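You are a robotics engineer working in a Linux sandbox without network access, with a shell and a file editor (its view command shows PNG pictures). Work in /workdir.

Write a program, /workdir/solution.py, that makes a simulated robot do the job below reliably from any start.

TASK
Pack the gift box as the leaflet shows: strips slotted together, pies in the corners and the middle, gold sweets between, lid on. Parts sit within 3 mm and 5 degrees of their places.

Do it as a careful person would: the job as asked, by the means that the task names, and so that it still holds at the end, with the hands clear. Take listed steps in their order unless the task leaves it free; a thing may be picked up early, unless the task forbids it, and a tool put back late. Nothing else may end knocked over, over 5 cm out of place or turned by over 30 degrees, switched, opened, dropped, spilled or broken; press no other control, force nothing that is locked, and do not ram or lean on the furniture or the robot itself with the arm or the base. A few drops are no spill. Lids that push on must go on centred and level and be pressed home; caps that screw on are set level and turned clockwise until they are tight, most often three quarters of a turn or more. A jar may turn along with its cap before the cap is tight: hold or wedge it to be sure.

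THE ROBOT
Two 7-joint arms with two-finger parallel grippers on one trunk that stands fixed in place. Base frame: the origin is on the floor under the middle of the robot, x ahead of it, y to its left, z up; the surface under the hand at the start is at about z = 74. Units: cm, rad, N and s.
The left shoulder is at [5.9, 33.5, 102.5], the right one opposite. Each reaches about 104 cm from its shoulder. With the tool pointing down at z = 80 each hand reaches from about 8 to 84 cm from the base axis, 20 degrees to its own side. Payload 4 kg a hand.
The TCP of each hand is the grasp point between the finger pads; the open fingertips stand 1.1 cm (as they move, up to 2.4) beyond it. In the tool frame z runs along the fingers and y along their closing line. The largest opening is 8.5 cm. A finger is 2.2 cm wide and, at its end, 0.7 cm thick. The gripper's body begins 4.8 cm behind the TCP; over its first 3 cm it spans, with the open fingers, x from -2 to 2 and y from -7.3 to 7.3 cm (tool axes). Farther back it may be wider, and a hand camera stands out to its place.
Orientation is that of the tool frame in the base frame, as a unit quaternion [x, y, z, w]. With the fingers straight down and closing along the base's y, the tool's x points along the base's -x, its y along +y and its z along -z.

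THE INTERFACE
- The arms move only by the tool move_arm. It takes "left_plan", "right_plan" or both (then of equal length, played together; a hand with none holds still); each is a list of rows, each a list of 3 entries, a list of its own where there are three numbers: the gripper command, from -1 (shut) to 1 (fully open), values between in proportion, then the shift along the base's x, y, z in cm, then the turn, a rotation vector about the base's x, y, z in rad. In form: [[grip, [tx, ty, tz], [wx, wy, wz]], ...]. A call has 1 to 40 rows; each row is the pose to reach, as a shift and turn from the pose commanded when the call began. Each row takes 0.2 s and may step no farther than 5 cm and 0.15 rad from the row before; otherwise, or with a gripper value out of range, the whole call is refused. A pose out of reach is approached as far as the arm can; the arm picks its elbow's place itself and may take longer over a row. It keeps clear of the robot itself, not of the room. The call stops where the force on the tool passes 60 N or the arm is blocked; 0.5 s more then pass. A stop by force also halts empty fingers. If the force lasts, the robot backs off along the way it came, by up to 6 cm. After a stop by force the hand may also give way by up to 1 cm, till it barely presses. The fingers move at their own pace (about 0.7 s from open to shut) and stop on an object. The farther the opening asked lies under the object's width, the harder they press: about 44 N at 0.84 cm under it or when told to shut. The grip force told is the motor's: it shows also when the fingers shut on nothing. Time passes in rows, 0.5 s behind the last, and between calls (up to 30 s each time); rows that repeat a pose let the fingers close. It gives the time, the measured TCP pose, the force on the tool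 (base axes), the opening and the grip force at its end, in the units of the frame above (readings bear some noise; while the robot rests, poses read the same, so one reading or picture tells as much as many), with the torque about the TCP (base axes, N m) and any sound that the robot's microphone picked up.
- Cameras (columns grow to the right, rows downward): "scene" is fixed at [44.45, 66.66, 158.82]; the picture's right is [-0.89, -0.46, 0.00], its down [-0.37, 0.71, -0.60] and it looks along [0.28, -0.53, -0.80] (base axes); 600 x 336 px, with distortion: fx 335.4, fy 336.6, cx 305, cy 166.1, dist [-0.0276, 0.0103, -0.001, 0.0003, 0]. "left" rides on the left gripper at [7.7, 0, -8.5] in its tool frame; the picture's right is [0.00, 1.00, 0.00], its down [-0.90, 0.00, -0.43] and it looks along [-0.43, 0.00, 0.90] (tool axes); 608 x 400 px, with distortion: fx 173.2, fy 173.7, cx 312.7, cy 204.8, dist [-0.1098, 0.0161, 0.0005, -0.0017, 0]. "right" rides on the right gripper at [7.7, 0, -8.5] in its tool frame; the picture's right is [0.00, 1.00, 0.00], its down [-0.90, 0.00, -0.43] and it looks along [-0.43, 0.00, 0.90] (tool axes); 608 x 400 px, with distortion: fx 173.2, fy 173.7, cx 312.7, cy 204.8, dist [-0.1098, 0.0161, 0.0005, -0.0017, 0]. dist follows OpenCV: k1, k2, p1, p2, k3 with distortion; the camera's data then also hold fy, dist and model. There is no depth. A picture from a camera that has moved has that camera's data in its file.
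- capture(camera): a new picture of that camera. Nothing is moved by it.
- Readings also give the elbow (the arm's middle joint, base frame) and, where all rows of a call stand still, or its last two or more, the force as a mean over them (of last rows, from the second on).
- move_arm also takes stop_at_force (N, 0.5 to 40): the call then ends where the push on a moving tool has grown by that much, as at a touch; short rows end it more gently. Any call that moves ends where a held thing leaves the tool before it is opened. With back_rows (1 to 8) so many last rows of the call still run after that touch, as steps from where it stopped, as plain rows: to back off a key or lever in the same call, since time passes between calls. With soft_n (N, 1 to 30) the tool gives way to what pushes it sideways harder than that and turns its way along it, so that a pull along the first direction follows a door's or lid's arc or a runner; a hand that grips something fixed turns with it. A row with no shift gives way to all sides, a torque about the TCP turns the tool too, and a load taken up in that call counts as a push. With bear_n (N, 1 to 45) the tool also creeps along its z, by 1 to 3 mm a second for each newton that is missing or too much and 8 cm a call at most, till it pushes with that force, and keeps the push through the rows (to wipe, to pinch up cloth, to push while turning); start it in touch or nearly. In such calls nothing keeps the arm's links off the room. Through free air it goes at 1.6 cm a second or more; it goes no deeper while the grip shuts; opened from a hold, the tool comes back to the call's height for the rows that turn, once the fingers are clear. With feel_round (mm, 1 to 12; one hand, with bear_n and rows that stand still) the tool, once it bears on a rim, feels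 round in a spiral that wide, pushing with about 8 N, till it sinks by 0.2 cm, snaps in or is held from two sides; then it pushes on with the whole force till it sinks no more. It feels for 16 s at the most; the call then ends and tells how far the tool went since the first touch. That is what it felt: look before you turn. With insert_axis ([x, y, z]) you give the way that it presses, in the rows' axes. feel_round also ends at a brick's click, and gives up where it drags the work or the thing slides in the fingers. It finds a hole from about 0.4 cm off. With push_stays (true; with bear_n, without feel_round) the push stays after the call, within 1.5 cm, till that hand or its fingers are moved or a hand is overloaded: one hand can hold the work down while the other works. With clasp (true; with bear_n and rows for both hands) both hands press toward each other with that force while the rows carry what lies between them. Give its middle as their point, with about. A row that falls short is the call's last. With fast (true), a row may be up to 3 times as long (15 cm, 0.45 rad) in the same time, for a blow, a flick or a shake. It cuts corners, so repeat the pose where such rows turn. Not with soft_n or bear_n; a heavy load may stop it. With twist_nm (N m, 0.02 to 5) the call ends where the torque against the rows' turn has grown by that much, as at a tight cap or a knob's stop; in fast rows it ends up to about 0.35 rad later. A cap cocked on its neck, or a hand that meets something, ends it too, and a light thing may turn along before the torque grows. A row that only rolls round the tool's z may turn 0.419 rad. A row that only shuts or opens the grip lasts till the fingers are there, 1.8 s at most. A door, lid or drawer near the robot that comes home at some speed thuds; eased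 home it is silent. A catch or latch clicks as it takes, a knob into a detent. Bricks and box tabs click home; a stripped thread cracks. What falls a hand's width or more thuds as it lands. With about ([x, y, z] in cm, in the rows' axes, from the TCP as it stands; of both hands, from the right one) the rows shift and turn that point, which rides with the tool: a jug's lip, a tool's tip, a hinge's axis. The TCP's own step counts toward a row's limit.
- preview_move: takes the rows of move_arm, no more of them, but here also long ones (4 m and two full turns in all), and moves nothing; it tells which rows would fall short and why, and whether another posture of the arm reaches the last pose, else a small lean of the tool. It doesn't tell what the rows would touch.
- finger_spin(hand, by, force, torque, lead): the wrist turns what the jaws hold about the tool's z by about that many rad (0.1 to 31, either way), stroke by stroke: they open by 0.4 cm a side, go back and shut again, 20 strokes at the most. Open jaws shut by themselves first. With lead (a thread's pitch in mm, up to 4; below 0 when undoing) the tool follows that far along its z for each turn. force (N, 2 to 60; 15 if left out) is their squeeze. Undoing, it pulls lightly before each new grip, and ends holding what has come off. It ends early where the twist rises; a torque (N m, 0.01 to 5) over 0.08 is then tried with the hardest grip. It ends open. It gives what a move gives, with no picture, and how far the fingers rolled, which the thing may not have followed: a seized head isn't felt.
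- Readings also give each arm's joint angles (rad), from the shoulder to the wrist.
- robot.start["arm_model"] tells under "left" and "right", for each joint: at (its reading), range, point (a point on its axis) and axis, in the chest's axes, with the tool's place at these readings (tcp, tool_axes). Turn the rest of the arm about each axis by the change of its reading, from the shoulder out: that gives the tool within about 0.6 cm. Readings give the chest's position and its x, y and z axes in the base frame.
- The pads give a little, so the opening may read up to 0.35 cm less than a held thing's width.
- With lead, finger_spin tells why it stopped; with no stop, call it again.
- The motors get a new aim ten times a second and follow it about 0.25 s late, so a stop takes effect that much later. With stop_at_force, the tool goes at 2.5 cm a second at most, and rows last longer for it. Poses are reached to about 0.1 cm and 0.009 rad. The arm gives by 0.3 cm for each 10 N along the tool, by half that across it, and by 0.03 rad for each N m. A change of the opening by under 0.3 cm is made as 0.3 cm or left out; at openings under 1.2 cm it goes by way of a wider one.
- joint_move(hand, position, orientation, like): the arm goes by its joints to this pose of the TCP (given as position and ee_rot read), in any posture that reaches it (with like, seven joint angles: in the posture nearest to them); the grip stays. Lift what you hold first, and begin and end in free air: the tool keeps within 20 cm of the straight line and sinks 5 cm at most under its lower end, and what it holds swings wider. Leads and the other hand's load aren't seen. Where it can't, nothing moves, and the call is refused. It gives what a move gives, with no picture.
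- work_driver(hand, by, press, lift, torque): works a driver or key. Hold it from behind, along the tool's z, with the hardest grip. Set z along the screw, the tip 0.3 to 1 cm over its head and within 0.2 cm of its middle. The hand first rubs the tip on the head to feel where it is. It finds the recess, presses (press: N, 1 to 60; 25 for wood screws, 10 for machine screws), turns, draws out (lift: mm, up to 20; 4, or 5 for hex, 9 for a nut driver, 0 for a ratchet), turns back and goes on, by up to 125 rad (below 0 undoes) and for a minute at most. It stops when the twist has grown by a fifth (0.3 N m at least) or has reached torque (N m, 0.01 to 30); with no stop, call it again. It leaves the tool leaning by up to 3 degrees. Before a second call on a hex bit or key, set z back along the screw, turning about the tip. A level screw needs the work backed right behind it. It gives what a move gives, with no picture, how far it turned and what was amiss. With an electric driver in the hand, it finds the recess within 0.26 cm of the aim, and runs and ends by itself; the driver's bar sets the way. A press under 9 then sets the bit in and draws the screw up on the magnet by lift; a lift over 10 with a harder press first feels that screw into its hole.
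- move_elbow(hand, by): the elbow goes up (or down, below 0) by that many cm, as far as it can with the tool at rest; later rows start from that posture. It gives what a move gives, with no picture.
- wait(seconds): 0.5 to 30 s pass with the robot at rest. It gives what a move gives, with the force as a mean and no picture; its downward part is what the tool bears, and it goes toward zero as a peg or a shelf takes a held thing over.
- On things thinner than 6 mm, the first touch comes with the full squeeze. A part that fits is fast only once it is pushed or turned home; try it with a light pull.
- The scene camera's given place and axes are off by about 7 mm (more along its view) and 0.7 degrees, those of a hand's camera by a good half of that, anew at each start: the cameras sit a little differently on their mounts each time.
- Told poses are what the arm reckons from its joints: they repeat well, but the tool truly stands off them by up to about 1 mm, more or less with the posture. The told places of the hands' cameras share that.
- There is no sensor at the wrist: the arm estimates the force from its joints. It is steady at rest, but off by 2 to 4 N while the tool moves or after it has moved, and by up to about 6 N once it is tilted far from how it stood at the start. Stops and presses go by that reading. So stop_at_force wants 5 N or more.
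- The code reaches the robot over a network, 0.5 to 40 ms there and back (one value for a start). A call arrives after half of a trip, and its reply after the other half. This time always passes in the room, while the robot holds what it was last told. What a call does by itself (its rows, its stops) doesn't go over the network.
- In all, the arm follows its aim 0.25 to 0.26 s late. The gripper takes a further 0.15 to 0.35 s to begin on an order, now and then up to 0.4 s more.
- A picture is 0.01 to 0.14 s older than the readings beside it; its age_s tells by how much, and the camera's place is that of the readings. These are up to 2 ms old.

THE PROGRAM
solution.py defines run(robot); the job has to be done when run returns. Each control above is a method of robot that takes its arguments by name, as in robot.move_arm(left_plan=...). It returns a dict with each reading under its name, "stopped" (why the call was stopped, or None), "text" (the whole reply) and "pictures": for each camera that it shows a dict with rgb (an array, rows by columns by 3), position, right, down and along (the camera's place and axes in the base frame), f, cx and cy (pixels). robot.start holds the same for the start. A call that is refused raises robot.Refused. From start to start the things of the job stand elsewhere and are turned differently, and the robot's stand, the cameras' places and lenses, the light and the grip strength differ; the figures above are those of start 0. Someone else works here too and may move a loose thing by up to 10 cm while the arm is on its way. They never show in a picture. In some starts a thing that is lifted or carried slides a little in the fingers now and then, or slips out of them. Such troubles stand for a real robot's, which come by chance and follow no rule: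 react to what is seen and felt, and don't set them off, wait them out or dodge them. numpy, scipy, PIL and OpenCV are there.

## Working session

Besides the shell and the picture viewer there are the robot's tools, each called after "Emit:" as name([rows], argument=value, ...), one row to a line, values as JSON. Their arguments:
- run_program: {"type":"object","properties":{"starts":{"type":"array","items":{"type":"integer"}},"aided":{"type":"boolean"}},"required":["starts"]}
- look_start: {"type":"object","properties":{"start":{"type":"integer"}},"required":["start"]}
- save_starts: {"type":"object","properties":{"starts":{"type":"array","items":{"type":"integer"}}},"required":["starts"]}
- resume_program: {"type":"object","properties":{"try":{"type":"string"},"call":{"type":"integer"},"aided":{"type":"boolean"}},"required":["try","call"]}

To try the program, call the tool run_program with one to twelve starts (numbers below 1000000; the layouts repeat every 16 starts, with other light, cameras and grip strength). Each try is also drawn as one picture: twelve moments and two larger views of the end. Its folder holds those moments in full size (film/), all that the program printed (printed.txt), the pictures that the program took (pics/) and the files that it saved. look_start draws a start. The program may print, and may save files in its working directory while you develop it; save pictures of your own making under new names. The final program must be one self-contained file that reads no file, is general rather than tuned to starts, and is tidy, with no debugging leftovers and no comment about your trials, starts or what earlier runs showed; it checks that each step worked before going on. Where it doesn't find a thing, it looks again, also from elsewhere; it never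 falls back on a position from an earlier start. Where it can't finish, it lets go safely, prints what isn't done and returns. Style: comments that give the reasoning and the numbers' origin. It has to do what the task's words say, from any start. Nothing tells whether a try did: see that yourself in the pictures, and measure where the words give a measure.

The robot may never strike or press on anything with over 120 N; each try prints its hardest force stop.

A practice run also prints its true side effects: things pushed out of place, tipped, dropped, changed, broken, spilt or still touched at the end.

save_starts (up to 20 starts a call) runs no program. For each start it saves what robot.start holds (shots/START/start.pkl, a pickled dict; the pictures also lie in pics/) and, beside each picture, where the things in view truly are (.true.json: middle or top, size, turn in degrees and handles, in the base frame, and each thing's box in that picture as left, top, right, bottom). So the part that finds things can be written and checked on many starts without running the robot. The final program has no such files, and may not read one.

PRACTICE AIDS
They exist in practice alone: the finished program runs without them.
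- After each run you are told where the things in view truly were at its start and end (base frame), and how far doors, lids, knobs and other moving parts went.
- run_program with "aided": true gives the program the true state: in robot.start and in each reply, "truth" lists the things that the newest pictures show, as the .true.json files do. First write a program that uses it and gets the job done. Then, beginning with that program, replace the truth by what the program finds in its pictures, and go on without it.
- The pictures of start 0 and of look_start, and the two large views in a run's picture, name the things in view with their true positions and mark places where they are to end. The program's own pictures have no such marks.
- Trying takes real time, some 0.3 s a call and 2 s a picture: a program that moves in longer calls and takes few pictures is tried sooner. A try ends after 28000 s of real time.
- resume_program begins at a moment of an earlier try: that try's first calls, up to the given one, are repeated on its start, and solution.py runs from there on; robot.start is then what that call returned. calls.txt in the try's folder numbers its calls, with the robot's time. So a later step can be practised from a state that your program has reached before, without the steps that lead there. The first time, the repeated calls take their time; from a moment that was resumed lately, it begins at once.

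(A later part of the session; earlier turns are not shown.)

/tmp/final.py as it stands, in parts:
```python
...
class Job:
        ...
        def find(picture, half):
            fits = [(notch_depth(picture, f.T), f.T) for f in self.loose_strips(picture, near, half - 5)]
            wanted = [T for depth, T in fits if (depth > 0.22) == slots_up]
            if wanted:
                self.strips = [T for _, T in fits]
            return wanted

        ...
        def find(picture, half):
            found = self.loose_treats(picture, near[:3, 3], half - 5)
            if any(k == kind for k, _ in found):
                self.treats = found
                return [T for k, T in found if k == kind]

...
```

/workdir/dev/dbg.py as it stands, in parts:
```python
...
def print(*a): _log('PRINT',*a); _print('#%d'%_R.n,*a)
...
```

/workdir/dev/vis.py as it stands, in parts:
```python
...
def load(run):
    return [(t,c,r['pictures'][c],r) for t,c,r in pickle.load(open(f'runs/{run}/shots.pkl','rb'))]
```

```bash
cd /workdir && ls dev runs; for r in runs/0{08,09,10,11,12,13,14}*; do echo "== $r"; head -c 1500 $r/printed.txt; done
```

```text
dev:
L.sh
base.py
cal1.py
dbg.py
e1.py
e10.py
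e2.py
e3.py
e4.py
e5.py
e6.py
e7.py
e8.py
e9.py
ed.py
lib.py
meas1.py
meas2.py
meas3.py
mk.sh
mont.py
ortho.py
pinch.py
rp.py
slides.py
state.py
tr.py
vis.py

runs:
002_start0
003_start1
004_start1
005_start1
006_start1
007_start1
008_start1
009_start1
010_start14
010_start7
011_start1
011_start10
011_start11
011_start12
011_start13
011_start2
011_start3
011_start4
011_start5
011_start6
011_start8
011_start9
012_start3
013_start3
014_start3
015_start3
015_start5
016_start3
017_start3
018_start3
019_start3
020_start3
021_start3
022_start5
023_start5
023_start7
024_start17
024_start18
024_start20
024_start22
024_start24
024_start25
024_start26
024_start28
025_start26
== runs/008_start1
go left [ 50  25 100] -> [ 49.97  25.05 100.06] err [-0.03  0.05  0.06] [-0.002 -0.008  0.002] None [-2.3, 1.3, -0.2] 8.49 [] 87.1
go right [ 54.  -31.6  84. ] -> [ 53.99 -31.64  83.93] err [-0.01 -0.04 -0.07] [-0.004  0.002  0.002] None [-1.2, -0.1, -1.6] 8.52 [] 88.6
TRUTH []
go right [ 54.  -31.6  79.6] -> [ 54.02 -31.59  79.63] err [0.02 0.01 0.03] [-0.002  0.    -0.006] None [0.6, 0.9, -2.1] 4.59 [] 91.1
pie z=79.6 grip 3.20 92.2 [54.03, -31.58, 79.65] [0.6, 0.9, -2.2] 3.21 0.1 None
go right [ 54.  -31.6  79.3] -> [ 54.05 -31.63  79.31] err [ 0.05 -0.03  0.01] [0.006 0.002 0.002] None [0.3, 0.8, -1.0] 4.59 [] 94.1
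pie z=79.3 grip 3.20 95.2 [54.04, -31.64, 79.31] [0.2, 0.8, -1.0] 3.21 0.0 None
go right [ 54.  -31.6  79. ] -> [ 53.91 -31.56  78.99] err [-0.09  0.04 -0.01] [-0.004 -0.002  0.002] None [0.1, 1.1, -0.8] 4.59 [] 97.2
pie z=79.0 grip 3.20 98.4 [53.93, -31.54, 79.07] [0.0, 0.8, 0.0] 3.24 0.5 None
go right [ 54.  -31.6  78.5] -> [ 54.07 -31.6   78.5 ] err [0.07 0.   0.  ] [ 0.004  0.    -0.008] None [-0.4, 0.2, -0.6] 4.65 [] 100.2
pie z=78.5 grip 3.20 102.1 [54.06, -31.59, 78.56] [-0.4, 0.1, -0.6] 3.36 4.3 None
go right [ 54.  -31.6  77.3] -> [ 53.97 -31.56  77.23] err [-0.03  0.04 -0.07] [-0.004  0.     0.004] None [-1.4, 0.6, -1.9] 4.59 [] 103.9
pie z=77.3 grip 3.20 105.0 [53.98, -31.6, 77.29] [-1.2, 0.5, -0.1] 3.39 4.5 None
pie grip 2.85 106.8 [53.98, -31.6, 77.31] [-0.8, 0.5, -1.7] 3.15 7.9 None
pie grip 0.00 107.9 [53.99, -31.59, 77.35] [-1.8, 0.5, 2.1] 2.55 == runs/009_start1
go right [ 45 -35 100] -> [ 44.94 -35.08  99.96] err [-0.06 -0.08 -0.04] [-0.002 -0.006  0.004] None [-0.1, 0.1, -0.2] 8.52 [] 0.9
go left [59.6   2.15 84.  ] -> [59.6   2.15 83.99] err [ 0.   -0.   -0.01] [-0.004  0.006  0.004] None [-2.3, -0.3, 0.1] 3.51 [] 4.2
go left [59.6   2.15 80.08] -> [59.6   2.14 80.07] err [ 0.   -0.01 -0.01] [-0.    -0.006 -0.004] None [-0.7, 0.1, -0.5] 3.51 [] 5.1
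go left [59.69  3.75 80.08] -> [59.68  3.75 80.05] err [-0.01 -0.   -0.03] [ 0.008 -0.002  0.004] None [-1.5, -0.1, -0.1] 3.48 [] 9.0
go left [59.6   2.15 80.08] -> [59.66  2.23 80.17] err [0.06 0.08 0.09] [-0.002  0.004 -0.006] None [-0.2, -0.3, 0.0] 3.51 [] 9.8
go left [59.6   2.15 79.68] -> [59.53  2.05 79.64] err [-0.07 -0.1  -0.04] [-0.    -0.006  0.004] None [-1.9, -0.6, 0.9] 3.51 [] 10.5
go left [59.69  3.75 79.68] -> [59.71  3.78 79.72] err [0.02 0.03 0.04] [-0.002  0.004  0.004] None [-1.2, -0.6, 0.6] 3.48 [] 14.6
go left [59.6   2.15 79.68] -> [59.6   2.08 79.64] err [ 0.   -0.07 -0.04] [-0.002  0.004 -0.004] None [-0.1, -0.8, -0.5] 3.51 [] 15.5
go left [59.6   2.15 79.28] -> [59.64  2.2  79.31] err [0.04 0.05 0.03] [ 0.002 -0.004 -0.006] None [-1.5, 1.7, 0.1] 3.51 [] 16.3
go left [59.69  3.75 79.28] -> [59.64  3.75 79.31] err [-0.05 -0.    0.03] [-0.    -0.004  0.004] None [-1.7, -0.3, -0.8] 3.48 [] 20.0
go left [59.6   2.15 79.28] -> [59.62  2.19 79.21] err [ 0.02  0.04 -0.07] [-0.002  0.006  0.004] None [-1.9, 1.1, -0.4] 3.51 [] 20.8
go left [59.6   2.15 78.88] -> [59.53  2== runs/010_start14
go right [ 52.   -28.31 102.  ] -> [ 51.93 -28.25 102.  ] err [-0.07  0.06  0.  ] [0.004 0.002 0.002] None [0.1, 1.3, -0.6] 8.51 [] 0.9
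go left [ 52  22 102] -> [ 52.02  21.99 101.93] err [ 0.02 -0.01 -0.07] [-0.002  0.006 -0.002] None [0.3, 0.4, 1.3] 8.51 [] 2.3
go left [ 64  30 100] -> [ 63.98  29.95 100.01] err [-0.02 -0.05  0.01] [-0.002 -0.003 -0.001] None [1.1, 0.0, 1.3] 8.51 [] 3.7
go right [ 62 -18 100] -> [ 62.03 -18.05 100.1 ] err [ 0.03 -0.05  0.1 ] [ 0.     0.005 -0.002] None [-1.0, -2.5, -0.8] 8.51 [] 5.8
go right [ 45.   -28.31 100.  ] -> [ 45.07 -28.24  99.91] err [ 0.07  0.07 -0.09] [-0.004 -0.006  0.   ] None [0.9, 0.3, 0.5] 8.51 [] 8.3
Traceback (most recent call last):
  File "solution.py", line 52, in run
    b=th('wooden')[0]; bc=np.array(b['centre'][:2])
      ~~~~~~~~~~~~^^^
IndexError: list index out of range
== runs/010_start7
go right [ 52.   -29.87 102.  ] -> [ 52.07 -29.9  101.99] err [ 0.07 -0.03 -0.01] [0.    0.004 0.   ] None [-0.9, 1.4, -0.4] 8.52 [] 1.1
go left [ 52  22 102] -> [ 51.98  21.99 101.93] err [-0.02 -0.01 -0.07] [-0.004 -0.002 -0.   ] None [-0.8, 0.7, 0.7] 8.52 [] 2.1
go left [ 64  30 100] -> [ 64.06  30.05 100.12] err [0.06 0.05 0.12] [ 0.004  0.004 -0.001] None [1.3, -1.4, 1.2] 8.52 [] 3.6
go right [ 62 -18 100] -> [ 61.99 -17.96  99.99] err [-0.01  0.04 -0.01] [ 0.     0.001 -0.002] None [0.7, 1.0, -0.7] 8.52 [] 5.1
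go right [ 45.   -29.87 100.  ] -> [ 45.   -29.86 100.04] err [0.   0.01 0.04] [ 0.    -0.012  0.   ] None [-0.3, 0.9, 0.5] 8.52 [] 7.0
go left [70.4   8.24 90.  ] -> [70.43  8.21 89.93] err [ 0.03 -0.03 -0.07] [ 0.002 -0.004  0.004] None [0.7, 0.6, 0.1] 8.52 [] 9.1
go left [70.97  9.75 84.  ] -> [70.93  9.77 84.03] err [-0.04  0.02  0.03] [-0.001  0.004  0.003] None [0.0, 0.0, 0.5] 8.52 [] 12.5
go left [71.3 32.  88. ] -> [71.27 32.02 88.06] err [-0.03  0.02  0.06] [-0.008 -0.003  0.   ] None [0.6, 0.0, 0.3] 8.52 [] 14.2
go left [67.7 32.  82. ] -> [67.77 32.04 82.04] err [0.07 0.04 0.04] [ 0.007 -0.007  0.   ] None [1.3, 0.1, 1.2] 8.52 [] 15.2
go left [69.3 32.  86. ] -> [69.3  31.94 85.9 ] err [ 0.   -0.06 -0.1 ] [ 0.004 -0.004 -0.004] None [-0.6, 0.4, 0.1] 8.52 [] 18.6
{'stopped': None, 'text': 'left hand would fall short: row 1, 2 (row 1: joint 7 at its end (1 is at the shoulder); short by 51.6 cm and 0.0 rad; another posture of the arm reaches the last pose)== runs/011_start1
go right [ 52 -30 102] -> [ 52.02 -30.05 101.98] err [ 0.02 -0.05 -0.02] [0.    0.004 0.   ] None [-0.3, 0.3, 0.7] 8.52 [] 1.1
go left [ 52  22 102] -> [ 51.96  22.06 102.  ] err [-0.04  0.06  0.  ] [ 0.002  0.    -0.002] None [-1.8, -0.2, 0.0] 8.52 [] 3.2
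go left [ 64  30 100] -> [ 64.04  29.91 100.06] err [ 0.04 -0.09  0.06] [-0.005  0.004 -0.003] None [-1.3, -0.4, -0.5] 8.52 [] 4.6
go right [ 62 -18 100] -> [ 61.98 -17.97 100.  ] err [-0.02  0.03  0.  ] [-0.003 -0.001 -0.004] None [-0.3, 0.9, -0.6] 8.52 [] 6.1
go right [ 45 -30 100] -> [ 44.96 -29.97 100.02] err [-0.04  0.03  0.02] [ 0.002 -0.006  0.002] None [-1.0, -0.4, 0.3] 8.52 [] 8.2
go left [62.3 -2.4 90. ] -> [62.38 -2.39 90.03] err [0.08 0.01 0.03] [ 0.    -0.002  0.   ] None [-1.3, -0.2, 1.5] 8.52 [] 10.5
go left [59.3  0.6 84. ] -> [59.22  0.52 83.93] err [-0.08 -0.08 -0.07] [0.    0.003 0.003] None [-1.2, 0.0, -1.2] 8.52 [] 13.8
go left [53.8 19.6 88. ] -> [53.86 19.59 88.02] err [ 0.06 -0.01  0.02] [ 0.001 -0.002 -0.001] None [-0.8, 0.3, 0.5] 8.52 [] 16.4
go left [50.3 20.2 82. ] -> [50.37 20.26 82.02] err [0.07 0.06 0.02] [ 0.001 -0.002 -0.001] None [-2.5, 0.3, 0.3] 8.52 [] 18.1
go left [51.8 19.6 86. ] -> [51.78 19.67 86.02] err [-0.02  0.07  0.02] [0.    0.    0.001] None [-2.9, -1.2, -0.4] 8.52 [] 21.6
left hand would fall short: row 1, 2 (row 1: joint 7 at its end (1 is at the shoulder); short by 35.2 cm and 0.0 rad; another posture of the arm reaches the last pose)
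go left [60 30 95] -> [60.01 29.92 94.9 == runs/011_start10
go right [ 52.   -28.44 102.  ] -> [ 51.99 -28.37 102.07] err [-0.01  0.07  0.07] [-0.002  0.     0.004] None [-1.7, 2.4, 1.7] 8.51 [] 0.9
go left [ 52  22 102] -> [ 51.92  22.07 102.01] err [-0.08  0.07  0.01] [-0.002  0.004 -0.002] None [0.1, -0.2, 0.3] 8.51 [] 2.3
go left [ 64  30 100] -> [ 64.1   29.89 100.01] err [ 0.1  -0.11  0.01] [ 0.002 -0.002  0.001] None [-0.2, 0.1, 0.4] 8.51 [] 3.7
go right [ 62 -18 100] -> [ 62.06 -17.97  99.94] err [ 0.06  0.03 -0.06] [ 0.003  0.001 -0.004] None [0.2, 1.5, 1.0] 8.51 [] 5.2
go right [ 45.   -28.44 100.  ] -> [ 44.86 -28.48 100.05] err [-0.14 -0.04  0.05] [ 0.002 -0.006  0.   ] None [-0.9, 0.5, 0.3] 8.51 [] 7.1
go left [68.66  4.11 90.  ] -> [68.64  4.16 89.98] err [-0.02  0.05 -0.02] [0.002 0.004 0.008] None [-0.7, 0.1, 0.1] 8.51 [] 9.3
go left [69.26  5.45 84.  ] -> [69.28  5.43 83.98] err [ 0.02 -0.02 -0.02] [ 0.004 -0.004 -0.006] None [-0.3, 1.4, 0.6] 8.51 [] 12.7
go left [60.1 24.6 88. ] -> [60.22 24.53 87.99] err [ 0.12 -0.07 -0.01] [-0.003 -0.003 -0.001] None [-0.4, 0.6, 0.1] 8.51 [] 15.2
go left [56.5 24.3 82. ] -> [56.42 24.39 82.02] err [-0.08  0.09  0.02] [ 0.004  0.004 -0.001] None [0.6, -0.2, -0.6] 8.51 [] 16.9
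go left [58.1 24.6 86. ] -> [58.14 24.54 85.95] err [ 0.04 -0.06 -0.05] [-0.002  0.004  0.005] None [0.0, 0.3, -0.2] 8.51 [] 20.3
left hand would fall short: row 1, 2 (row 1: joint 4 at its end (1 is at the shoulder); short by 40.5 cm and 0.0 rad; another posture of the arm reaches the last pose)
go left [60 30== runs/011_start11
go right [ 52 -30 102] -> [ 51.99 -29.95 101.94] err [-0.01  0.05 -0.06] [ 0.     0.004 -0.002] None [0.4, 0.7, -0.3] 8.52 [] 1.1
go left [ 52  22 102] -> [ 51.98  22.03 102.03] err [-0.02  0.03  0.03] [-0.     0.     0.004] None [-2.2, -1.5, -0.6] 8.52 [] 2.8
go left [ 64  30 100] -> [64.02 30.01 99.98] err [ 0.02  0.01 -0.02] [ 0.002 -0.     0.001] None [-3.5, 1.2, -0.9] 8.52 [] 4.3
go right [ 62 -18 100] -> [ 61.98 -18.14 100.1 ] err [-0.02 -0.14  0.1 ] [-0.    -0.001  0.002] None [-0.8, 2.2, -1.0] 8.52 [] 6.4
go right [ 45 -30 100] -> [ 45.04 -29.93  99.94] err [ 0.04  0.07 -0.06] [ 0.    -0.004  0.004] None [0.6, -0.1, 1.3] 8.52 [] 8.8
go left [65.54 -1.87 90.  ] -> [65.54 -1.96 89.99] err [ 0.   -0.09 -0.01] [ 0.002  0.006 -0.004] None [-0.7, 2.1, 0.1] 8.52 [] 11.2
go left [64.8 -0.2 84. ] -> [64.81 -0.12 84.  ] err [0.01 0.08 0.  ] [-0.    -0.003  0.001] None [0.4, -0.7, 0.6] 8.52 [] 14.6
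go left [60.9 22.2 88. ] -> [60.89 22.17 88.02] err [-0.01 -0.03  0.02] [ 0.    -0.003 -0.006] None [0.2, 0.2, -0.7] 8.52 [] 16.3
go left [57.3 22.2 82. ] -> [57.25 22.22 81.91] err [-0.05  0.02 -0.09] [0.003 0.    0.005] None [2.2, 0.7, 1.2] 8.52 [] 17.2
go left [58.9 22.2 86. ] -> [58.98 22.17 86.11] err [ 0.08 -0.03  0.11] [ 0.002 -0.004  0.001] None [-2.6, 1.6, -1.5] 8.52 [] 20.5
left hand would fall short: row 1, 2 (row 1: joint 4 at its end (1 is at the shoulder); short by 41.6 cm and 0.0 rad; another posture of the arm reaches the last pose)
go left [60 30 95] -> [59.99 30.01 9== runs/011_start12
go right [ 52.   -23.05 102.  ] -> [ 51.95 -23.06 101.96] err [-0.05 -0.01 -0.04] [-0.002  0.002 -0.   ] None [-0.1, -1.5, -2.2] 8.51 [] 1.0
go left [ 52  22 102] -> [ 52.    21.98 102.04] err [ 0.   -0.02  0.04] [ 0.004  0.004 -0.002] None [-0.4, -0.1, 0.9] 8.51 [] 1.9
go left [ 64  30 100] -> [63.95 29.97 99.97] err [-0.05 -0.03 -0.03] [-0.004  0.002 -0.001] None [1.3, -0.9, -1.1] 8.51 [] 3.3
go right [ 62 -18 100] -> [ 61.96 -18.05  99.98] err [-0.04 -0.05 -0.02] [ 0.004  0.001 -0.001] None [-0.7, 0.6, -0.8] 8.51 [] 5.2
go right [ 45.   -23.05 100.  ] -> [ 45.08 -23.02 100.01] err [0.08 0.03 0.01] [-0.002 -0.002  0.   ] None [-0.5, -0.3, -1.2] 8.51 [] 7.4
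go left [72.59 14.91 90.  ] -> [72.62 14.93 89.96] err [ 0.03  0.02 -0.04] [ 0.     0.    -0.002] None [0.4, 0.1, 1.3] 8.51 [] 9.3
go left [73.08 16.85 84.  ] -> [73.06 16.78 84.  ] err [-0.02 -0.07  0.  ] [ 0.001 -0.001  0.003] None [-0.3, -0.5, 1.5] 8.51 [] 12.7
go left [56.2 35.  88. ] -> [56.13 35.08 88.01] err [-0.07  0.08  0.01] [ 0.003  0.003 -0.004] None [0.6, -0.8, 1.3] 8.51 [] 14.8
go left [52.7 34.2 82. ] -> [52.74 34.07 82.02] err [ 0.04 -0.13  0.02] [-0.003 -0.     0.006] None [0.5, -0.8, 1.9] 8.51 [] 15.7
go left [54.2 35.  86. ] -> [54.19 35.14 85.93] err [-0.01  0.14 -0.07] [-0.004 -0.002  0.001] None [-0.6, -0.6, 0.3] 8.51 [] 19.0
left hand would fall short: row 1, 2 (row 1: joint 4 at its end (1 is at the shoulder); short by 36.0 cm and 0.0 rad; another posture of the arm reaches the last pose)
go left [== runs/011_start13
go right [ 52.   -16.95 102.  ] -> [ 51.96 -17.01 102.03] err [-0.04 -0.06  0.03] [-0.     0.002  0.002] None [1.2, 0.4, 0.0] 8.52 [] 1.1
go left [ 52  22 102] -> [ 51.99  22.01 101.96] err [-0.01  0.01 -0.04] [ 0.     0.    -0.004] None [0.5, -0.4, -0.6] 8.52 [] 2.3
go left [ 64  30 100] -> [ 63.97  29.93 100.04] err [-0.03 -0.07  0.04] [-0.001  0.008  0.002] None [-0.1, 0.3, -1.1] 8.52 [] 3.7
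go right [ 62 -18 100] -> [ 62.08 -17.94  99.96] err [ 0.08  0.06 -0.04] [ 0.002  0.005 -0.002] None [0.4, 0.0, 0.3] 8.52 [] 4.9
go right [ 45.   -16.95 100.  ] -> [ 44.9  -17.03 100.03] err [-0.1  -0.08  0.03] [ 0.    -0.008 -0.002] None [2.2, -0.8, -0.2] 8.52 [] 6.5
go left [68.8 13.5 90. ] -> [68.85 13.5  89.93] err [ 0.05  0.   -0.07] [ 0.004 -0.008  0.   ] None [0.5, 1.7, -1.0] 8.52 [] 8.1
go left [65.8 16.5 84. ] -> [65.79 16.46 83.95] err [-0.01 -0.04 -0.05] [-0.    -0.003  0.004] None [0.0, -0.7, -0.8] 8.52 [] 11.4
go left [59.4 37.2 88. ] -> [59.34 37.22 88.08] err [-0.06  0.02  0.08] [-0.009 -0.003 -0.008] None [-0.6, -1.2, -1.3] 8.52 [] 13.2
go left [55.8 37.3 82. ] -> [55.8  37.35 82.02] err [0.   0.05 0.02] [ 0.006 -0.003  0.004] None [-0.3, -0.9, -0.3] 8.52 [] 14.2
go left [57.4 37.2 86. ] -> [57.46 37.14 85.93] err [ 0.06 -0.06 -0.07] [0.004 0.002 0.001] None [1.9, 1.0, -1.1] 8.52 [] 17.5
left hand would fall short: row 1, 2 (row 1: joint 7 at its end (1 is at the shoulder); short by 40.5 cm and 0.0 rad; another posture of the arm reaches the last pose)
go left [60 30 95== runs/011_start2
go right [ 52 -30 102] -> [ 52.   -29.95 101.99] err [ 0.    0.05 -0.01] [-0.002  0.002  0.002] None [-0.1, 0.3, 1.0] 8.52 [] 0.9
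go left [ 52  22 102] -> [ 52.    22.08 101.96] err [ 0.    0.08 -0.04] [ 0.001  0.002 -0.006] None [1.3, 0.3, 1.1] 8.52 [] 2.3
go left [ 64  30 100] -> [ 64.02  29.92 100.  ] err [ 0.02 -0.08  0.  ] [-0.002 -0.005  0.006] None [1.3, 1.1, 2.6] 8.52 [] 4.0
go right [ 62 -18 100] -> [ 62.03 -18.03  99.97] err [ 0.03 -0.03 -0.03] [ 0.     0.003 -0.002] None [0.4, -0.4, 0.1] 8.52 [] 6.1
go right [ 45 -30 100] -> [ 45.1  -29.99 100.  ] err [0.1  0.01 0.  ] [ 0.002 -0.002  0.   ] None [0.1, -0.6, -0.3] 8.52 [] 8.6
go left [61.6  1.3 90. ] -> [61.65  1.32 90.  ] err [0.05 0.02 0.  ] [0.    0.004 0.002] None [0.5, 0.0, 1.0] 8.52 [] 11.5
go left [58.6  4.3 84. ] -> [58.55  4.3  84.02] err [-0.05 -0.    0.02] [ 0.     0.003 -0.003] None [3.2, 0.9, 3.1] 8.52 [] 14.8
go left [52.4 29.8 88. ] -> [52.48 29.73 87.92] err [ 0.08 -0.07 -0.08] [ 0.    -0.004  0.003] None [2.1, 1.6, 3.1] 8.52 [] 17.6
go left [49.3 31.5 82. ] -> [49.3  31.48 82.  ] err [ 0.   -0.02  0.  ] [-0.001 -0.003 -0.001] None [0.7, -0.7, 3.4] 8.52 [] 18.5
go left [50.4 29.8 86. ] -> [50.39 29.82 86.06] err [-0.01  0.02  0.06] [ 0.006 -0.002 -0.003] None [2.0, 1.4, 1.4] 8.52 [] 22.0
left hand would fall short: row 1, 2 (row 1: joint 7 at its end (1 is at the shoulder); short by 39.7 cm and 0.0 rad; another posture of the arm reaches the last pose)
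go left [60 30 95] -> [59.93 30.06 95.02] err [-== runs/011_start3
go right [ 52.   -28.57 102.  ] -> [ 52.   -28.63 102.02] err [ 0.   -0.06  0.02] [-0.     0.004  0.002] None [0.4, 0.8, 0.5] 8.53 [] 1.0
go left [ 52  22 102] -> [ 52.1   22.02 101.97] err [ 0.1   0.02 -0.03] [0.    0.002 0.   ] None [-1.0, 2.6, 0.6] 8.53 [] 2.5
go left [ 64  30 100] -> [ 63.94  29.92 100.05] err [-0.06 -0.08  0.05] [ 0.001 -0.    -0.004] None [0.1, 2.0, 2.1] 8.53 [] 3.9
go right [ 62 -18 100] -> [ 61.95 -17.99  99.98] err [-0.05  0.01 -0.02] [ 0.003  0.003 -0.004] None [-0.2, -0.6, 2.7] 8.53 [] 6.1
go right [ 45.   -28.57 100.  ] -> [ 45.08 -28.46  99.97] err [ 0.08  0.11 -0.03] [-0.004 -0.004  0.002] None [0.8, 0.5, 1.3] 8.53 [] 8.4
go left [69.5  8.4 90. ] -> [69.55  8.43 89.97] err [ 0.05  0.03 -0.03] [0.004 0.    0.002] None [1.0, 1.8, 0.3] 8.53 [] 10.5
go left [66.5 11.4 84. ] -> [66.49 11.32 84.04] err [-0.01 -0.08  0.04] [ 0.001 -0.001  0.   ] None [-1.0, 1.1, 1.7] 8.53 [] 14.0
go left [56.6 31.8 88. ] -> [56.52 31.89 87.95] err [-0.08  0.09 -0.05] [ 0.003 -0.003 -0.   ] None [0.0, 1.5, -0.3] 8.53 [] 16.0
go left [53.  31.6 82. ] -> [53.09 31.6  82.  ] err [0.09 0.   0.  ] [-0.003 -0.006 -0.   ] None [-1.8, 1.9, 0.7] 8.53 [] 17.0
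go left [54.6 31.8 86. ] -> [54.58 31.82 85.96] err [-0.02  0.02 -0.04] [ 0.004 -0.004  0.   ] None [-0.7, 0.6, 0.7] 8.53 [] 20.4
left hand would fall short: row 1, 2 (row 1: joint 4, 7 at its end (1 is at the shoulder); short by 36.5 cm and 0.0 rad; another posture of the arm reaches the last pose)
go left [60 30 95] -> [59== runs/011_start4
go right [ 52 -30 102] -> [ 51.96 -30.03 102.03] err [-0.04 -0.03  0.03] [0.002 0.004 0.002] None [-1.9, 1.4, 0.0] 8.51 [] 0.9
go left [ 52  22 102] -> [ 51.98  22.   101.97] err [-0.02  0.   -0.03] [-0.002  0.    -0.002] None [-0.8, -1.4, 0.6] 8.51 [] 1.9
go left [ 64  30 100] -> [ 63.98  30.01 100.  ] err [-0.02  0.01  0.  ] [ 0.001  0.004 -0.002] None [0.2, -0.2, 1.3] 8.51 [] 3.3
go right [ 62 -18 100] -> [ 62.05 -18.09 100.03] err [ 0.05 -0.09  0.03] [ 0.001 -0.003 -0.006] None [-1.4, 1.7, 2.0] 8.51 [] 5.5
go right [ 45 -30 100] -> [ 45.08 -29.92  99.94] err [ 0.08  0.08 -0.06] [0.    0.002 0.004] None [1.0, 1.9, 1.0] 8.51 [] 8.0
go left [70.45  8.35 90.  ] -> [70.53  8.38 90.06] err [0.08 0.03 0.06] [0.002 0.002 0.006] None [-0.7, 0.9, 1.4] 8.51 [] 10.1
go left [69.4 10.6 84. ] -> [69.38 10.57 83.9 ] err [-0.02 -0.03 -0.1 ] [ 0.003  0.003 -0.006] None [0.0, 0.7, 1.7] 8.51 [] 13.5
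go left [62.8 31.1 88. ] -> [62.76 31.12 88.1 ] err [-0.04  0.02  0.1 ] [-0.    -0.007 -0.001] None [-0.6, -0.7, 1.5] 8.51 [] 15.3
go left [59.4 30.2 82. ] -> [59.42 30.21 81.93] err [ 0.02  0.01 -0.07] [-0.    -0.    -0.001] None [-0.2, -1.0, 1.5] 8.51 [] 16.3
go left [60.8 31.1 86. ] -> [60.78 31.14 85.98] err [-0.02  0.04 -0.02] [ 0.    -0.002  0.007] None [-0.9, -0.2, 0.1] 8.51 [] 19.6
left hand would fall short: row 1, 2 (row 1: joint 4 at its end (1 is at the shoulder); short by 42.6 cm and 0.0 rad; another posture of the arm reaches the last pose)
go left [60 30 95] -> [59.99 29.93 95.06]== runs/011_start5
go right [ 52.   -27.67 102.  ] -> [ 52.07 -27.68 102.01] err [ 0.07 -0.01  0.01] [0.004 0.004 0.   ] None [0.0, -0.6, -1.1] 8.53 [] 0.9
go left [ 52  22 102] -> [ 51.93  22.   102.07] err [-0.07  0.    0.07] [ 0.002  0.    -0.002] None [0.2, 0.8, -0.1] 8.53 [] 1.9
go left [ 64  30 100] -> [64.03 29.98 99.92] err [ 0.03 -0.02 -0.08] [-0.004 -0.002 -0.001] None [-2.1, -0.3, 0.4] 8.53 [] 3.3
go right [ 62 -18 100] -> [ 61.94 -17.97  99.96] err [-0.06  0.03 -0.04] [-0.004 -0.001 -0.001] None [0.7, 0.2, -1.4] 8.53 [] 4.8
go right [ 45.   -27.67 100.  ] -> [ 45.04 -27.66 100.11] err [0.04 0.01 0.11] [ 0.004 -0.012  0.   ] None [1.5, -1.4, 0.4] 8.53 [] 6.4
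go left [67.7  6.3 90. ] -> [67.78  6.3  90.11] err [ 0.08 -0.    0.11] [0.006 0.004 0.   ] None [0.4, 0.4, 1.1] 8.53 [] 8.5
go left [64.7  9.3 84. ] -> [64.66  9.32 83.96] err [-0.04  0.02 -0.04] [ 0.001 -0.001  0.003] None [0.4, 1.0, 1.7] 8.53 [] 11.9
go left [58.9 28.2 88. ] -> [58.96 28.19 87.97] err [ 0.06 -0.01 -0.03] [-0.002 -0.007 -0.003] None [0.2, 1.0, 1.6] 8.53 [] 14.4
go left [55.3 28.6 82. ] -> [55.24 28.59 81.91] err [-0.06 -0.01 -0.09] [-0.003  0.006 -0.003] None [0.4, 0.5, 1.2] 8.53 [] 15.5
go left [56.9 28.2 86. ] -> [56.9  28.2  86.02] err [0.   0.   0.02] [-0.004 -0.006  0.001] None [0.9, 1.0, 0.1] 8.53 [] 18.9
left hand would fall short: row 1, 2 (row 1: joint 7 at its end (1 is at the shoulder); short by 39.5 cm and 0.0 rad; another posture of the arm reaches the last pose)
go left [60 30 95] -> [59.96 30.05 == runs/011_start6
go right [ 52.   -22.38 102.  ] -> [ 51.99 -22.39 102.07] err [-0.01 -0.01  0.07] [0.    0.002 0.   ] None [1.2, 2.5, -2.3] 8.52 [] 0.9
go left [ 52  22 102] -> [ 52.04  22.   102.04] err [0.04 0.   0.04] [0.004 0.    0.002] None [-0.7, -1.0, -0.2] 8.52 [] 1.9
go left [ 64  30 100] -> [63.97 29.95 99.99] err [-0.03 -0.05 -0.01] [-0.007  0.008 -0.006] None [-2.1, -1.8, -1.1] 8.52 [] 3.3
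go right [ 62 -18 100] -> [ 62.   -17.98  99.85] err [ 0.    0.02 -0.15] [-0.002  0.001 -0.002] None [-0.1, -1.9, -1.7] 8.52 [] 4.6
go right [ 45.   -22.38 100.  ] -> [ 44.98 -22.4  100.12] err [-0.02 -0.02  0.12] [ 0.004 -0.008  0.004] None [1.0, 0.4, -1.3] 8.52 [] 6.3
go left [69.  16.2 90. ] -> [68.97 16.26 90.02] err [-0.03  0.06  0.02] [ 0.002  0.002 -0.002] None [-0.3, 0.1, -0.4] 8.52 [] 7.9
go left [66.  19.2 84. ] -> [66.06 19.21 84.01] err [0.06 0.01 0.01] [0.007 0.004 0.003] None [-1.7, -1.2, 1.2] 8.52 [] 11.2
go left [53.7 35.1 88. ] -> [53.73 35.04 87.99] err [ 0.03 -0.06 -0.01] [-0.001 -0.009 -0.001] None [-1.3, -1.3, -0.2] 8.52 [] 13.8
go left [50.2 33.9 82. ] -> [50.21 33.87 81.99] err [ 0.01 -0.03 -0.01] [ 0.002  0.003 -0.001] None [-1.6, 0.3, -0.1] 8.52 [] 14.7
go left [51.7 35.1 86. ] -> [51.71 35.1  85.91] err [ 0.01  0.   -0.09] [-0.001 -0.004  0.   ] None [-1.2, -0.3, -0.3] 8.52 [] 18.0
left hand would fall short: row 1, 2 (row 1: joint 4 at its end (1 is at the shoulder); short by 33.6 cm and 0.0 rad; another posture of the arm reaches the last pose)
go left [60 30 95] -> == runs/011_start8
go right [ 52.   -27.57 102.  ] -> [ 52.07 -27.53 102.03] err [0.07 0.04 0.03] [-0.002  0.002 -0.   ] None [0.0, -0.5, -1.1] 8.53 [] 0.9
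go left [ 52  22 102] -> [ 51.95  22.03 102.01] err [-0.05  0.03  0.01] [-0.002  0.    -0.002] None [-0.3, -0.8, -1.0] 8.53 [] 2.1
go left [ 64  30 100] -> [63.97 29.99 99.99] err [-0.03 -0.01 -0.01] [-0.004  0.004 -0.001] None [-1.0, -1.0, -1.7] 8.53 [] 3.5
go right [ 62 -18 100] -> [ 61.99 -17.93  99.96] err [-0.01  0.07 -0.04] [0.001 0.001 0.004] None [-0.5, -0.3, 0.1] 8.53 [] 5.1
go right [ 45.   -27.57 100.  ] -> [ 44.94 -27.64 100.  ] err [-0.06 -0.07  0.  ] [ 0.004 -0.012  0.   ] None [0.6, -0.4, -0.4] 8.53 [] 6.6
go left [60.3  5.  90. ] -> [60.26  4.92 89.94] err [-0.04 -0.08 -0.06] [ 0.008  0.002 -0.002] None [0.3, 0.2, 0.3] 8.53 [] 8.6
go left [57.3  8.  84. ] -> [57.36  8.08 84.01] err [0.06 0.08 0.01] [ 0.003 -0.006  0.003] None [-1.0, 0.1, 0.2] 8.53 [] 11.9
go left [50.4 30.  88. ] -> [50.39 30.02 88.05] err [-0.01  0.02  0.05] [-0.     0.003 -0.003] None [0.7, -0.9, -1.0] 8.53 [] 14.6
go left [46.8 29.4 82. ] -> [46.81 29.3  82.  ] err [ 0.01 -0.1   0.  ] [ 0.001  0.002 -0.003] None [-0.7, 0.6, -0.5] 8.53 [] 15.5
go left [48.4 30.  86. ] -> [48.47 30.02 85.95] err [ 0.07  0.02 -0.05] [-0.003  0.006  0.01 ] None [1.1, -0.4, -0.1] 8.53 [] 18.9
left hand would fall short: row 1, 2 (row 1: joint 4 at its end (1 is at the shoulder); short by 30.2 cm and 0.0 rad; another posture of the arm reaches the last pose)
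go left [60 30 95] -== runs/011_start9
go right [ 52.   -12.36 102.  ] -> [ 52.01 -12.37 102.03] err [ 0.01 -0.01  0.03] [0.004 0.    0.   ] None [-1.8, -0.2, 0.9] 8.52 [] 0.9
go left [ 52  22 102] -> [ 52.02  21.97 102.01] err [ 0.02 -0.03  0.01] [-0.002  0.004  0.002] None [0.4, 0.7, -2.7] 8.52 [] 1.9
go left [ 64  30 100] -> [ 64.    30.05 100.04] err [0.   0.05 0.04] [ 0.004 -0.003  0.001] None [-0.4, 0.6, 2.1] 8.52 [] 3.2
go right [ 62 -18 100] -> [ 62.06 -18.   100.03] err [0.06 0.   0.03] [-0.004  0.001  0.001] None [-1.2, -1.1, -0.7] 8.52 [] 4.4
go right [ 45.   -12.36 100.  ] -> [ 45.01 -12.38  99.99] err [ 0.01 -0.02 -0.01] [ 0.002 -0.002  0.   ] None [-1.8, 0.7, 1.4] 8.52 [] 6.7
go left [62.1 19.6 90. ] -> [62.1  19.59 90.02] err [ 0.   -0.01  0.02] [ 0.002 -0.002  0.002] None [0.3, -0.7, -0.5] 8.52 [] 8.2
go left [59.1 22.6 84. ] -> [59.13 22.6  83.97] err [ 0.03  0.   -0.03] [-0.001 -0.004  0.003] None [0.8, -1.3, 0.4] 8.52 [] 11.6
go left [48.8 42.5 88. ] -> [48.84 42.47 88.02] err [ 0.04 -0.03  0.02] [ 0.003 -0.002 -0.01 ] None [-0.1, -0.7, -0.4] 8.52 [] 14.1
go left [45.5 41.1 82. ] -> [45.5  41.06 81.98] err [ 0.   -0.04 -0.02] [-0.003  0.002  0.004] None [0.5, 0.5, -1.2] 8.52 [] 15.0
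go left [46.8 42.5 86. ] -> [46.78 42.55 85.99] err [-0.02  0.05 -0.01] [-0.004 -0.001 -0.003] None [-0.5, -1.5, -0.8] 8.52 [] 18.4
left hand would fall short: row 1, 2 (row 1: joint 4 at its end (1 is at the shoulder); short by 29.3 cm and 0.0 rad; another posture of the arm reaches the last pose)
go left [60 30 95]== runs/012_start3
#17 not done: the right arm fell short
calls 17 real 71
== runs/013_start3
#17 not done: the right arm fell short
calls 17 real 70
== runs/014_start3
#149 a pie: the pie is not in the fingers as it was
#168 a pie: the pie is not in the fingers as it was
#187 a pie: the pie is not in the fingers as it was
#203 a pie: the right arm was stopped: stopped in row 4 (right hand): the held thing left the tool; the commanded pose is now the measured one
#206 not done: gave up on a pie
calls 206 real 598
```

```bash
cd /workdir && grep -E '^(pie|sweet)' runs/008_start1/printed.txt | awk '{print $1,$2,$3,$4,$(NF-2),$(NF-1)}' | tr '\n' ';' | cut -c1-1200; echo; for r in 016 017 018 019 020 021; do echo "== $r"; head -c 900 runs/${r}_start3/printed.txt; done
```

```text
pie z=79.6 grip 3.20 3.21 0.1;pie z=79.3 grip 3.20 3.21 0.0;pie z=79.0 grip 3.20 3.24 0.5;pie z=78.5 grip 3.20 3.36 4.3;pie z=77.3 grip 3.20 3.39 4.5;pie grip 2.85 106.8 3.15 7.9;pie grip 0.00 107.9 2.55 22.8;sweet z=79.0 grip 2.00 2.61 21.2;sweet z=78.6 grip 2.00 2.91 22.0;sweet z=78.3 grip 2.80 3.12 9.8;sweet z=78.1 grip 2.80 3.24 12.8;sweet z=77.9 grip 2.80 3.39 21.0;sweet z=77.7 grip 2.80 3.48 26.2;

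== 016
sweet 0.2 [3.2] 1.6 0 3.25/0.0 3.25/0.0 up 3.25/0.0 swung 3.25/0.1 sag -3.01 tilt 0 rel 3.73/0.2 scatter [0.,0.] tilt 0
sweet 0.4 [3.2] 1.4 0 3.48/10.3 3.48/9.9 up 3.48/9.9 swung 3.48/10.2 sag -0.08 tilt 0 rel 3.80/0.0 scatter [0.,0.] tilt 0
sweet 0.6 [3.1] 1.2 0 3.52/15.3 3.52/14.9 up 3.52/15.7 swung 3.52/15.1 sag -0.06 tilt 0 rel 3.80/0.1 scatter [0.,0.] tilt 0
sweet 0.75 [3.1] 1.0 0 3.27/4.6 3.27/4.8 LOST rel 3.80/0.0
sweet 0.4 [0] 1.8 0 3.48/28.1 3.48/27.5 up 3.48/28.2 swung 3.48/28.0 sag 0.06 tilt 0 rel 3.75/0.2 scatter [0.,-0.1] tilt 0
sweet 0.6 [0] 1.2 0 3.48/27.7 3.48/28.0 up 3.48/28.1 swung 3.48/27.6 sag 0.03 tilt 0 rel 3.75/0.0 scatter [0.,0.] tilt 0
sweet 0.8 [0] 1.0 0 2.85/27.7 2.85/27.8 LOST rel 3.80/0.1
sweet 1.0 [0] 0.8 0 2.73/27.8 2.73/27.9 LOST rel 3.80/0.0
sweet 0.5 [3.3] 1.3 0 3.48/4.5 3.48/4.1 up 3.48/4.6 swung 3.48/4.1 sag -0.01 tilt 0 rel 3.75/0.0 scatter [0.,0.1] t== 017
0 [[4.0], [3.4]] 
   1.1s:4.05/0.2 1.4s:3.40/4.4 o1.1s:3.92 | 1.1s:4.00/0.1 1.2s:3.40/4.5 o1.1s:3.85 | 1.1s:4.05/0.2 1.1s:3.40/3.7 o1.2s:3.85 | 1.2s:4.05/0.1 1.3s:3.35/4.2 o1.0s:3.88 | 1.2s:4.00/0.0 1.1s:3.40/3.9 o1.2s:3.92 | 1.2s:4.00/0.1 1.1s:3.35/4.5 o1.0s:3.88 | 1.2s:4.08/0.1 0.9s:3.52/2.8 o1.3s:3.88 | 1.2s:3.95/0.1 1.5s:3.35/4.7 o0.9s:3.88 | 1.2s:3.95/0.0 1.1s:3.52/2.9 o1.3s:3.88
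1 [[4.15], [3.8], [3.45]] 
   1.2s:4.20/0.1 1.3s:3.80/0.4 0.9s:3.40/3.7 o1.1s:3.85 | 1.1s:4.15/0.0 1.3s:3.88/0.6 1.9s:3.52/0.9! o1.2s:3.92 | 1.1s:4.20/0.1 1.3s:3.80/0.0 1.2s:3.45/2.1 o1.2s:3.85 | 1.2s:4.12/0.2 1.2s:3.85/0.1 1.3s:3.48/1.3 o1.2s:3.88 | 1.1s:4.15/0.1 1.3s:3.75/0.0 1.2s:3.40/2.1 o1.0s:3.85 | 1.1s:4.15/0.0 1.2s:3.85/0.1 1.3s:2.95/10.4 o1.3s:3.92 | 1.2s:4.20/0.0 1.2s:3.80/0.0 1.3s:3.45/2.3 o1.1s:3.80 | 0.9s:4.12/0.0 1.3s:3.80/0.0 1.4s:3.48/1.4 o1.1s:3.88 | 1.1s:4.15/0.1 1.3s:3.75/0.0 1.2s:3.45/1.== 018
['stopped', 'text', 'every row is in reach', 'truth', 'pictures']
Traceback (most recent call last):
  File "solution.py", line 1264, in run
    try: _run(_R)
         ~~~~^^^^
  File "solution.py", line 1292, in _exp
    for j in range(9): time.sleep(.06); S.append(sample())
                                                 ~~~~~~^^
  File "solution.py", line 1281, in sample
    r=raw.capture(camera='scene'); return r['time'],r['right_grip_width'],r['right_grasp_force']
                                          ~^^^^^^^^
KeyError: 'time'

calls 6 real 12
== 019
4.9 1.2s:3.12/15.9 t3.3 end 3.48/1.1
4.9 1.3s:3.45/1.0 t3.3 end 3.45/0.7
4.9 1.3s:3.40/1.6 t3.3 end 3.40/1.7
4.9 1.2s:3.45/1.1 t3.3 end 3.45/1.4
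4.9 1.2s:3.40/1.9 t3.3 end 3.40/1.4
4.9 1.3s:3.40/1.9 t3.4 end 3.40/1.8
4.0 1.3s:3.48/2.7 t3.3 end 3.48/2.4
4.0 1.2s:3.33/4.5 t3.3 end 3.33/4.5
4.0 1.2s:3.05/16.5 t3.3 end 3.48/0.9
4.0 1.3s:3.45/1.7 t3.3 end 3.45/1.3
4.0 1.3s:3.40/1.9 t3.3 end 3.40/2.0
4.0 1.3s:3.45/1.6 t3.3 end 3.45/1.2
3.78 0.8s:3.15/17.1 t2.8 end 3.52/1.0
3.78 1.6s:4.05/1.5! t3.7 end 3.48/1.7
3.78 1.2s:3.40/2.4 t3.3 end 3.40/2.1
3.78 1.3s:3.35/3.1 t3.3 end 3.35/2.1
3.78 1.3s:3.48/1.6 t3.3 end 3.48/2.0
3.78 1.3s:3.40/2.5 t3.3 end 3.40/2.2
4.9 1.4s:3.05/14.7 t3.4 end 3.52/1.1
4.9 1.2s:3.48/1.6 t3.3 end 3.45/1.3
4.9 1.3s:3.00/13.5 t3.4 end 3.48/0.9
4.9 1.3s:3.45/1.5 t3.3 end 3.45/1.2
4.9 1.3s:3.40/2.4 t3.3 end 3.40/2.4
4.9 1.2s:3.45/1.5 t3.3 end 3.45/1.2
calls 323 real 458
== 020
4.1 [[3.6]] 3.65/1.8 3.67/1.6 3.60/2.5 3.12/10.2* 3.55/1.4 3.12/10.9*
4.9 [[3.6]] 3.52/2.3 3.65/1.1*L 3.65/0.1*L
4.3 [[3.85], [3.65]] 3.88/0.7>3.73/0.1*L 3.85/0.3>3.65/1.6 3.88/0.0>3.65/1.4 3.92/0.1>3.65/1.6 3.92/0.0>3.67/1.2 3.88/0.5>3.65/1.4 3.92/0.0>3.65/1.8 3.92/0.1>3.65/1.1 3.85/0.7>3.65/1.5 3.88/0.0>3.65/0.9 3.85/0.5>3.65/2.0 3.88/0.1>3.67/1.8 3.88/0.5>3.65/1.4 3.92/0.0>3.67/0.8 3.88/0.7>3.65/2.0 3.85/0.1>3.65/1.4 3.88/0.0>3.67/1.2 3.88/0.1>3.65/1.3 3.85/0.6>3.65/1.4 3.88/0.2>3.67/1.0
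4.1 [[3.4, 3.52]] 3.65/1.5L 3.60/1.2*L 3.48/1.7 3.73/0.9L 3.48/2.3 3.52/0.8 3.48/1.6 3.48/2.0 3.67/1.2L 3.67/0.6L 3.52/2.1 3.48/2.4 3.48/1.7 3.67/1.0L 3.48/2.0 3.67/0.9L 3.65/1.8L 3.48/2.1 3.45/1.8 3.67/0.9L
4.1 [[3.52]] 3.60/1.0*L 3.52/2.2 3.60/1.8 3.52/1.4 3.55/1.7 3.55/2.2 3.60/1.3 3.52/2.0 3.52/1.6 3.60/2.1 3.55/3.2 3.60/1.4 3.55/1.7 3.60/1.6 3.52/1.8 3.55/3.1 3.60/2.0 3.55/0.8*L
calls 183 real 45== 021
calls 104 real 447
```

```bash
cd /workdir && cat > /tmp/a.py <<'E'
import sys,pickle,glob,numpy as np
for run in sorted(glob.glob('runs/02[34]*')):
    rec=pickle.load(open(f'{run}/rec.pkl','rb')); out=[]; prev=rec[0][2]
    for i,(nm,k,o) in enumerate(rec):
        if nm=='move_arm':
            h='left' if 'left_plan' in k else 'right'
            if o['stopped'] and 'left the' not in o['stopped']:
                d=np.array(o[h+'_position'])-prev[h+'_position']
                out.append('#%d%s %s %.2f/%.2f F%.1f>%.1f'%(i,h[0],k.get('stop_at_force','BLK'),d[2],k[h+'_plan'][-1][1][2],prev[h+'_wrist_force'][2],o[h+'_wrist_force'][2]))
        if 'left_position' in o: prev=o
    print(run[5:],' | '.join(out))
rec=pickle.load(open('runs/024_start17/rec.pkl','rb'))
print(set(o['stopped'][o['stopped'].find(':'):][:230] for n,k,o in rec if o.get('stopped')))
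E
python3 /tmp/a.py | cut -c1-420
```

```text
023_start5 #21r 5 -1.14/-2.70 F0.6>0.9 | #361l 10 -1.22/-1.70 F0.5>2.1
023_start7 #21r 5 -1.23/-2.70 F0.6>0.8
024_start17 #10r 5 -1.19/-2.70 F1.4>0.2 | #356l 8 -1.12/-1.60 F-2.1>-0.9
024_start18 #33r 5 -1.19/-2.70 F1.3>1.0 | #436l 8 -1.04/-1.58 F-1.4>0.0
024_start20 #23r 5 -1.19/-2.70 F0.7>2.0 | #380l 8 -1.13/-1.60 F-0.6>-1.1
024_start22 #21r 5 -1.35/-2.70 F0.0>-0.2 | #74l 6.0 -4.01/-4.40 F2.1>2.3 | #78l 6.0 -3.97/-4.40 F1.0>2.7 | #82l 6.0 -4.03/-4.40 F-0.4>1.7 | #86l 6.0 -4.04/-4.41 F1.7>-0.3 | #90l 6.0 -3.97/-4.39 F0.3>1.7 | #97l 6.0 -4.00/-4.40 F1.2>1.4 | #101l 6.0 -4.01/-4.40 F1.2>3.0 | #105l 6.0 -3.95/-4.39 F1.5>2.9 | #109l 6.0 -3.96/-4.39 F0.0>0.3 | #113l 6.0 -3.99/-4.39 F-0.2>0.2 | #120l 6.0 -3.99/-4.40 F2.5>3.8 | #124l 6.0 -4.04/-
024_start24 #21r 5 -1.23/-2.70 F0.6>0.7 | #81l 6.0 -2.12/-4.39 F0.1>0.5 | #85l 6.0 -2.18/-4.41 F-0.4>1.2 | #89l 6.0 -1.81/-4.39 F-0.9>1.1 | #93l 6.0 -1.82/-4.39 F-0.2>0.8 | #97l 6.0 -1.82/-4.39 F-1.1>-0.3 | #104l 6.0 -1.88/-4.41 F0.1>0.6 | #108l 6.0 -1.85/-4.39 F-0.3>0.4 | #112l 6.0 -1.81/-4.39 F-0.5>1.1 | #116l 6.0 -1.85/-4.39 F0.2>-0.3 | #120l 6.0 -1.84/-4.39 F0.1>1.4 | #127l 6.0 -1.89/-4.40 F0.0>1.7 | #131l 6.0 -1
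024_start25 #21r 5 -1.22/-2.70 F0.2>0.7 | #111r BLK -2.26/-10.00 F-0.6>0.7
024_start26 #21r 5 -1.27/-2.70 F0.3>0.7 | #93l 6.0 -4.00/-4.39 F1.8>1.8
024_start28 #21r 5 -1.24/-2.70 F1.3>2.2 | #74l 6.0 -4.35/-4.41 F-2.1>0.1 | #90l 6.0 -4.32/-4.40 F-1.7>-1.1 | #250r 5 -1.39/-2.20 F0.2>-0.1 | #319r 5 -1.02/-1.77 F2.2>-0.3 | #375l 8 -1.13/-1.59 F-3.1>-1.2
{': the held thing left the tool; the commanded pose is now the measured one', ": the force on the tool changed by as much as was asked; the commanded pose now lies on the row's line, as far along as the tool got"}
```

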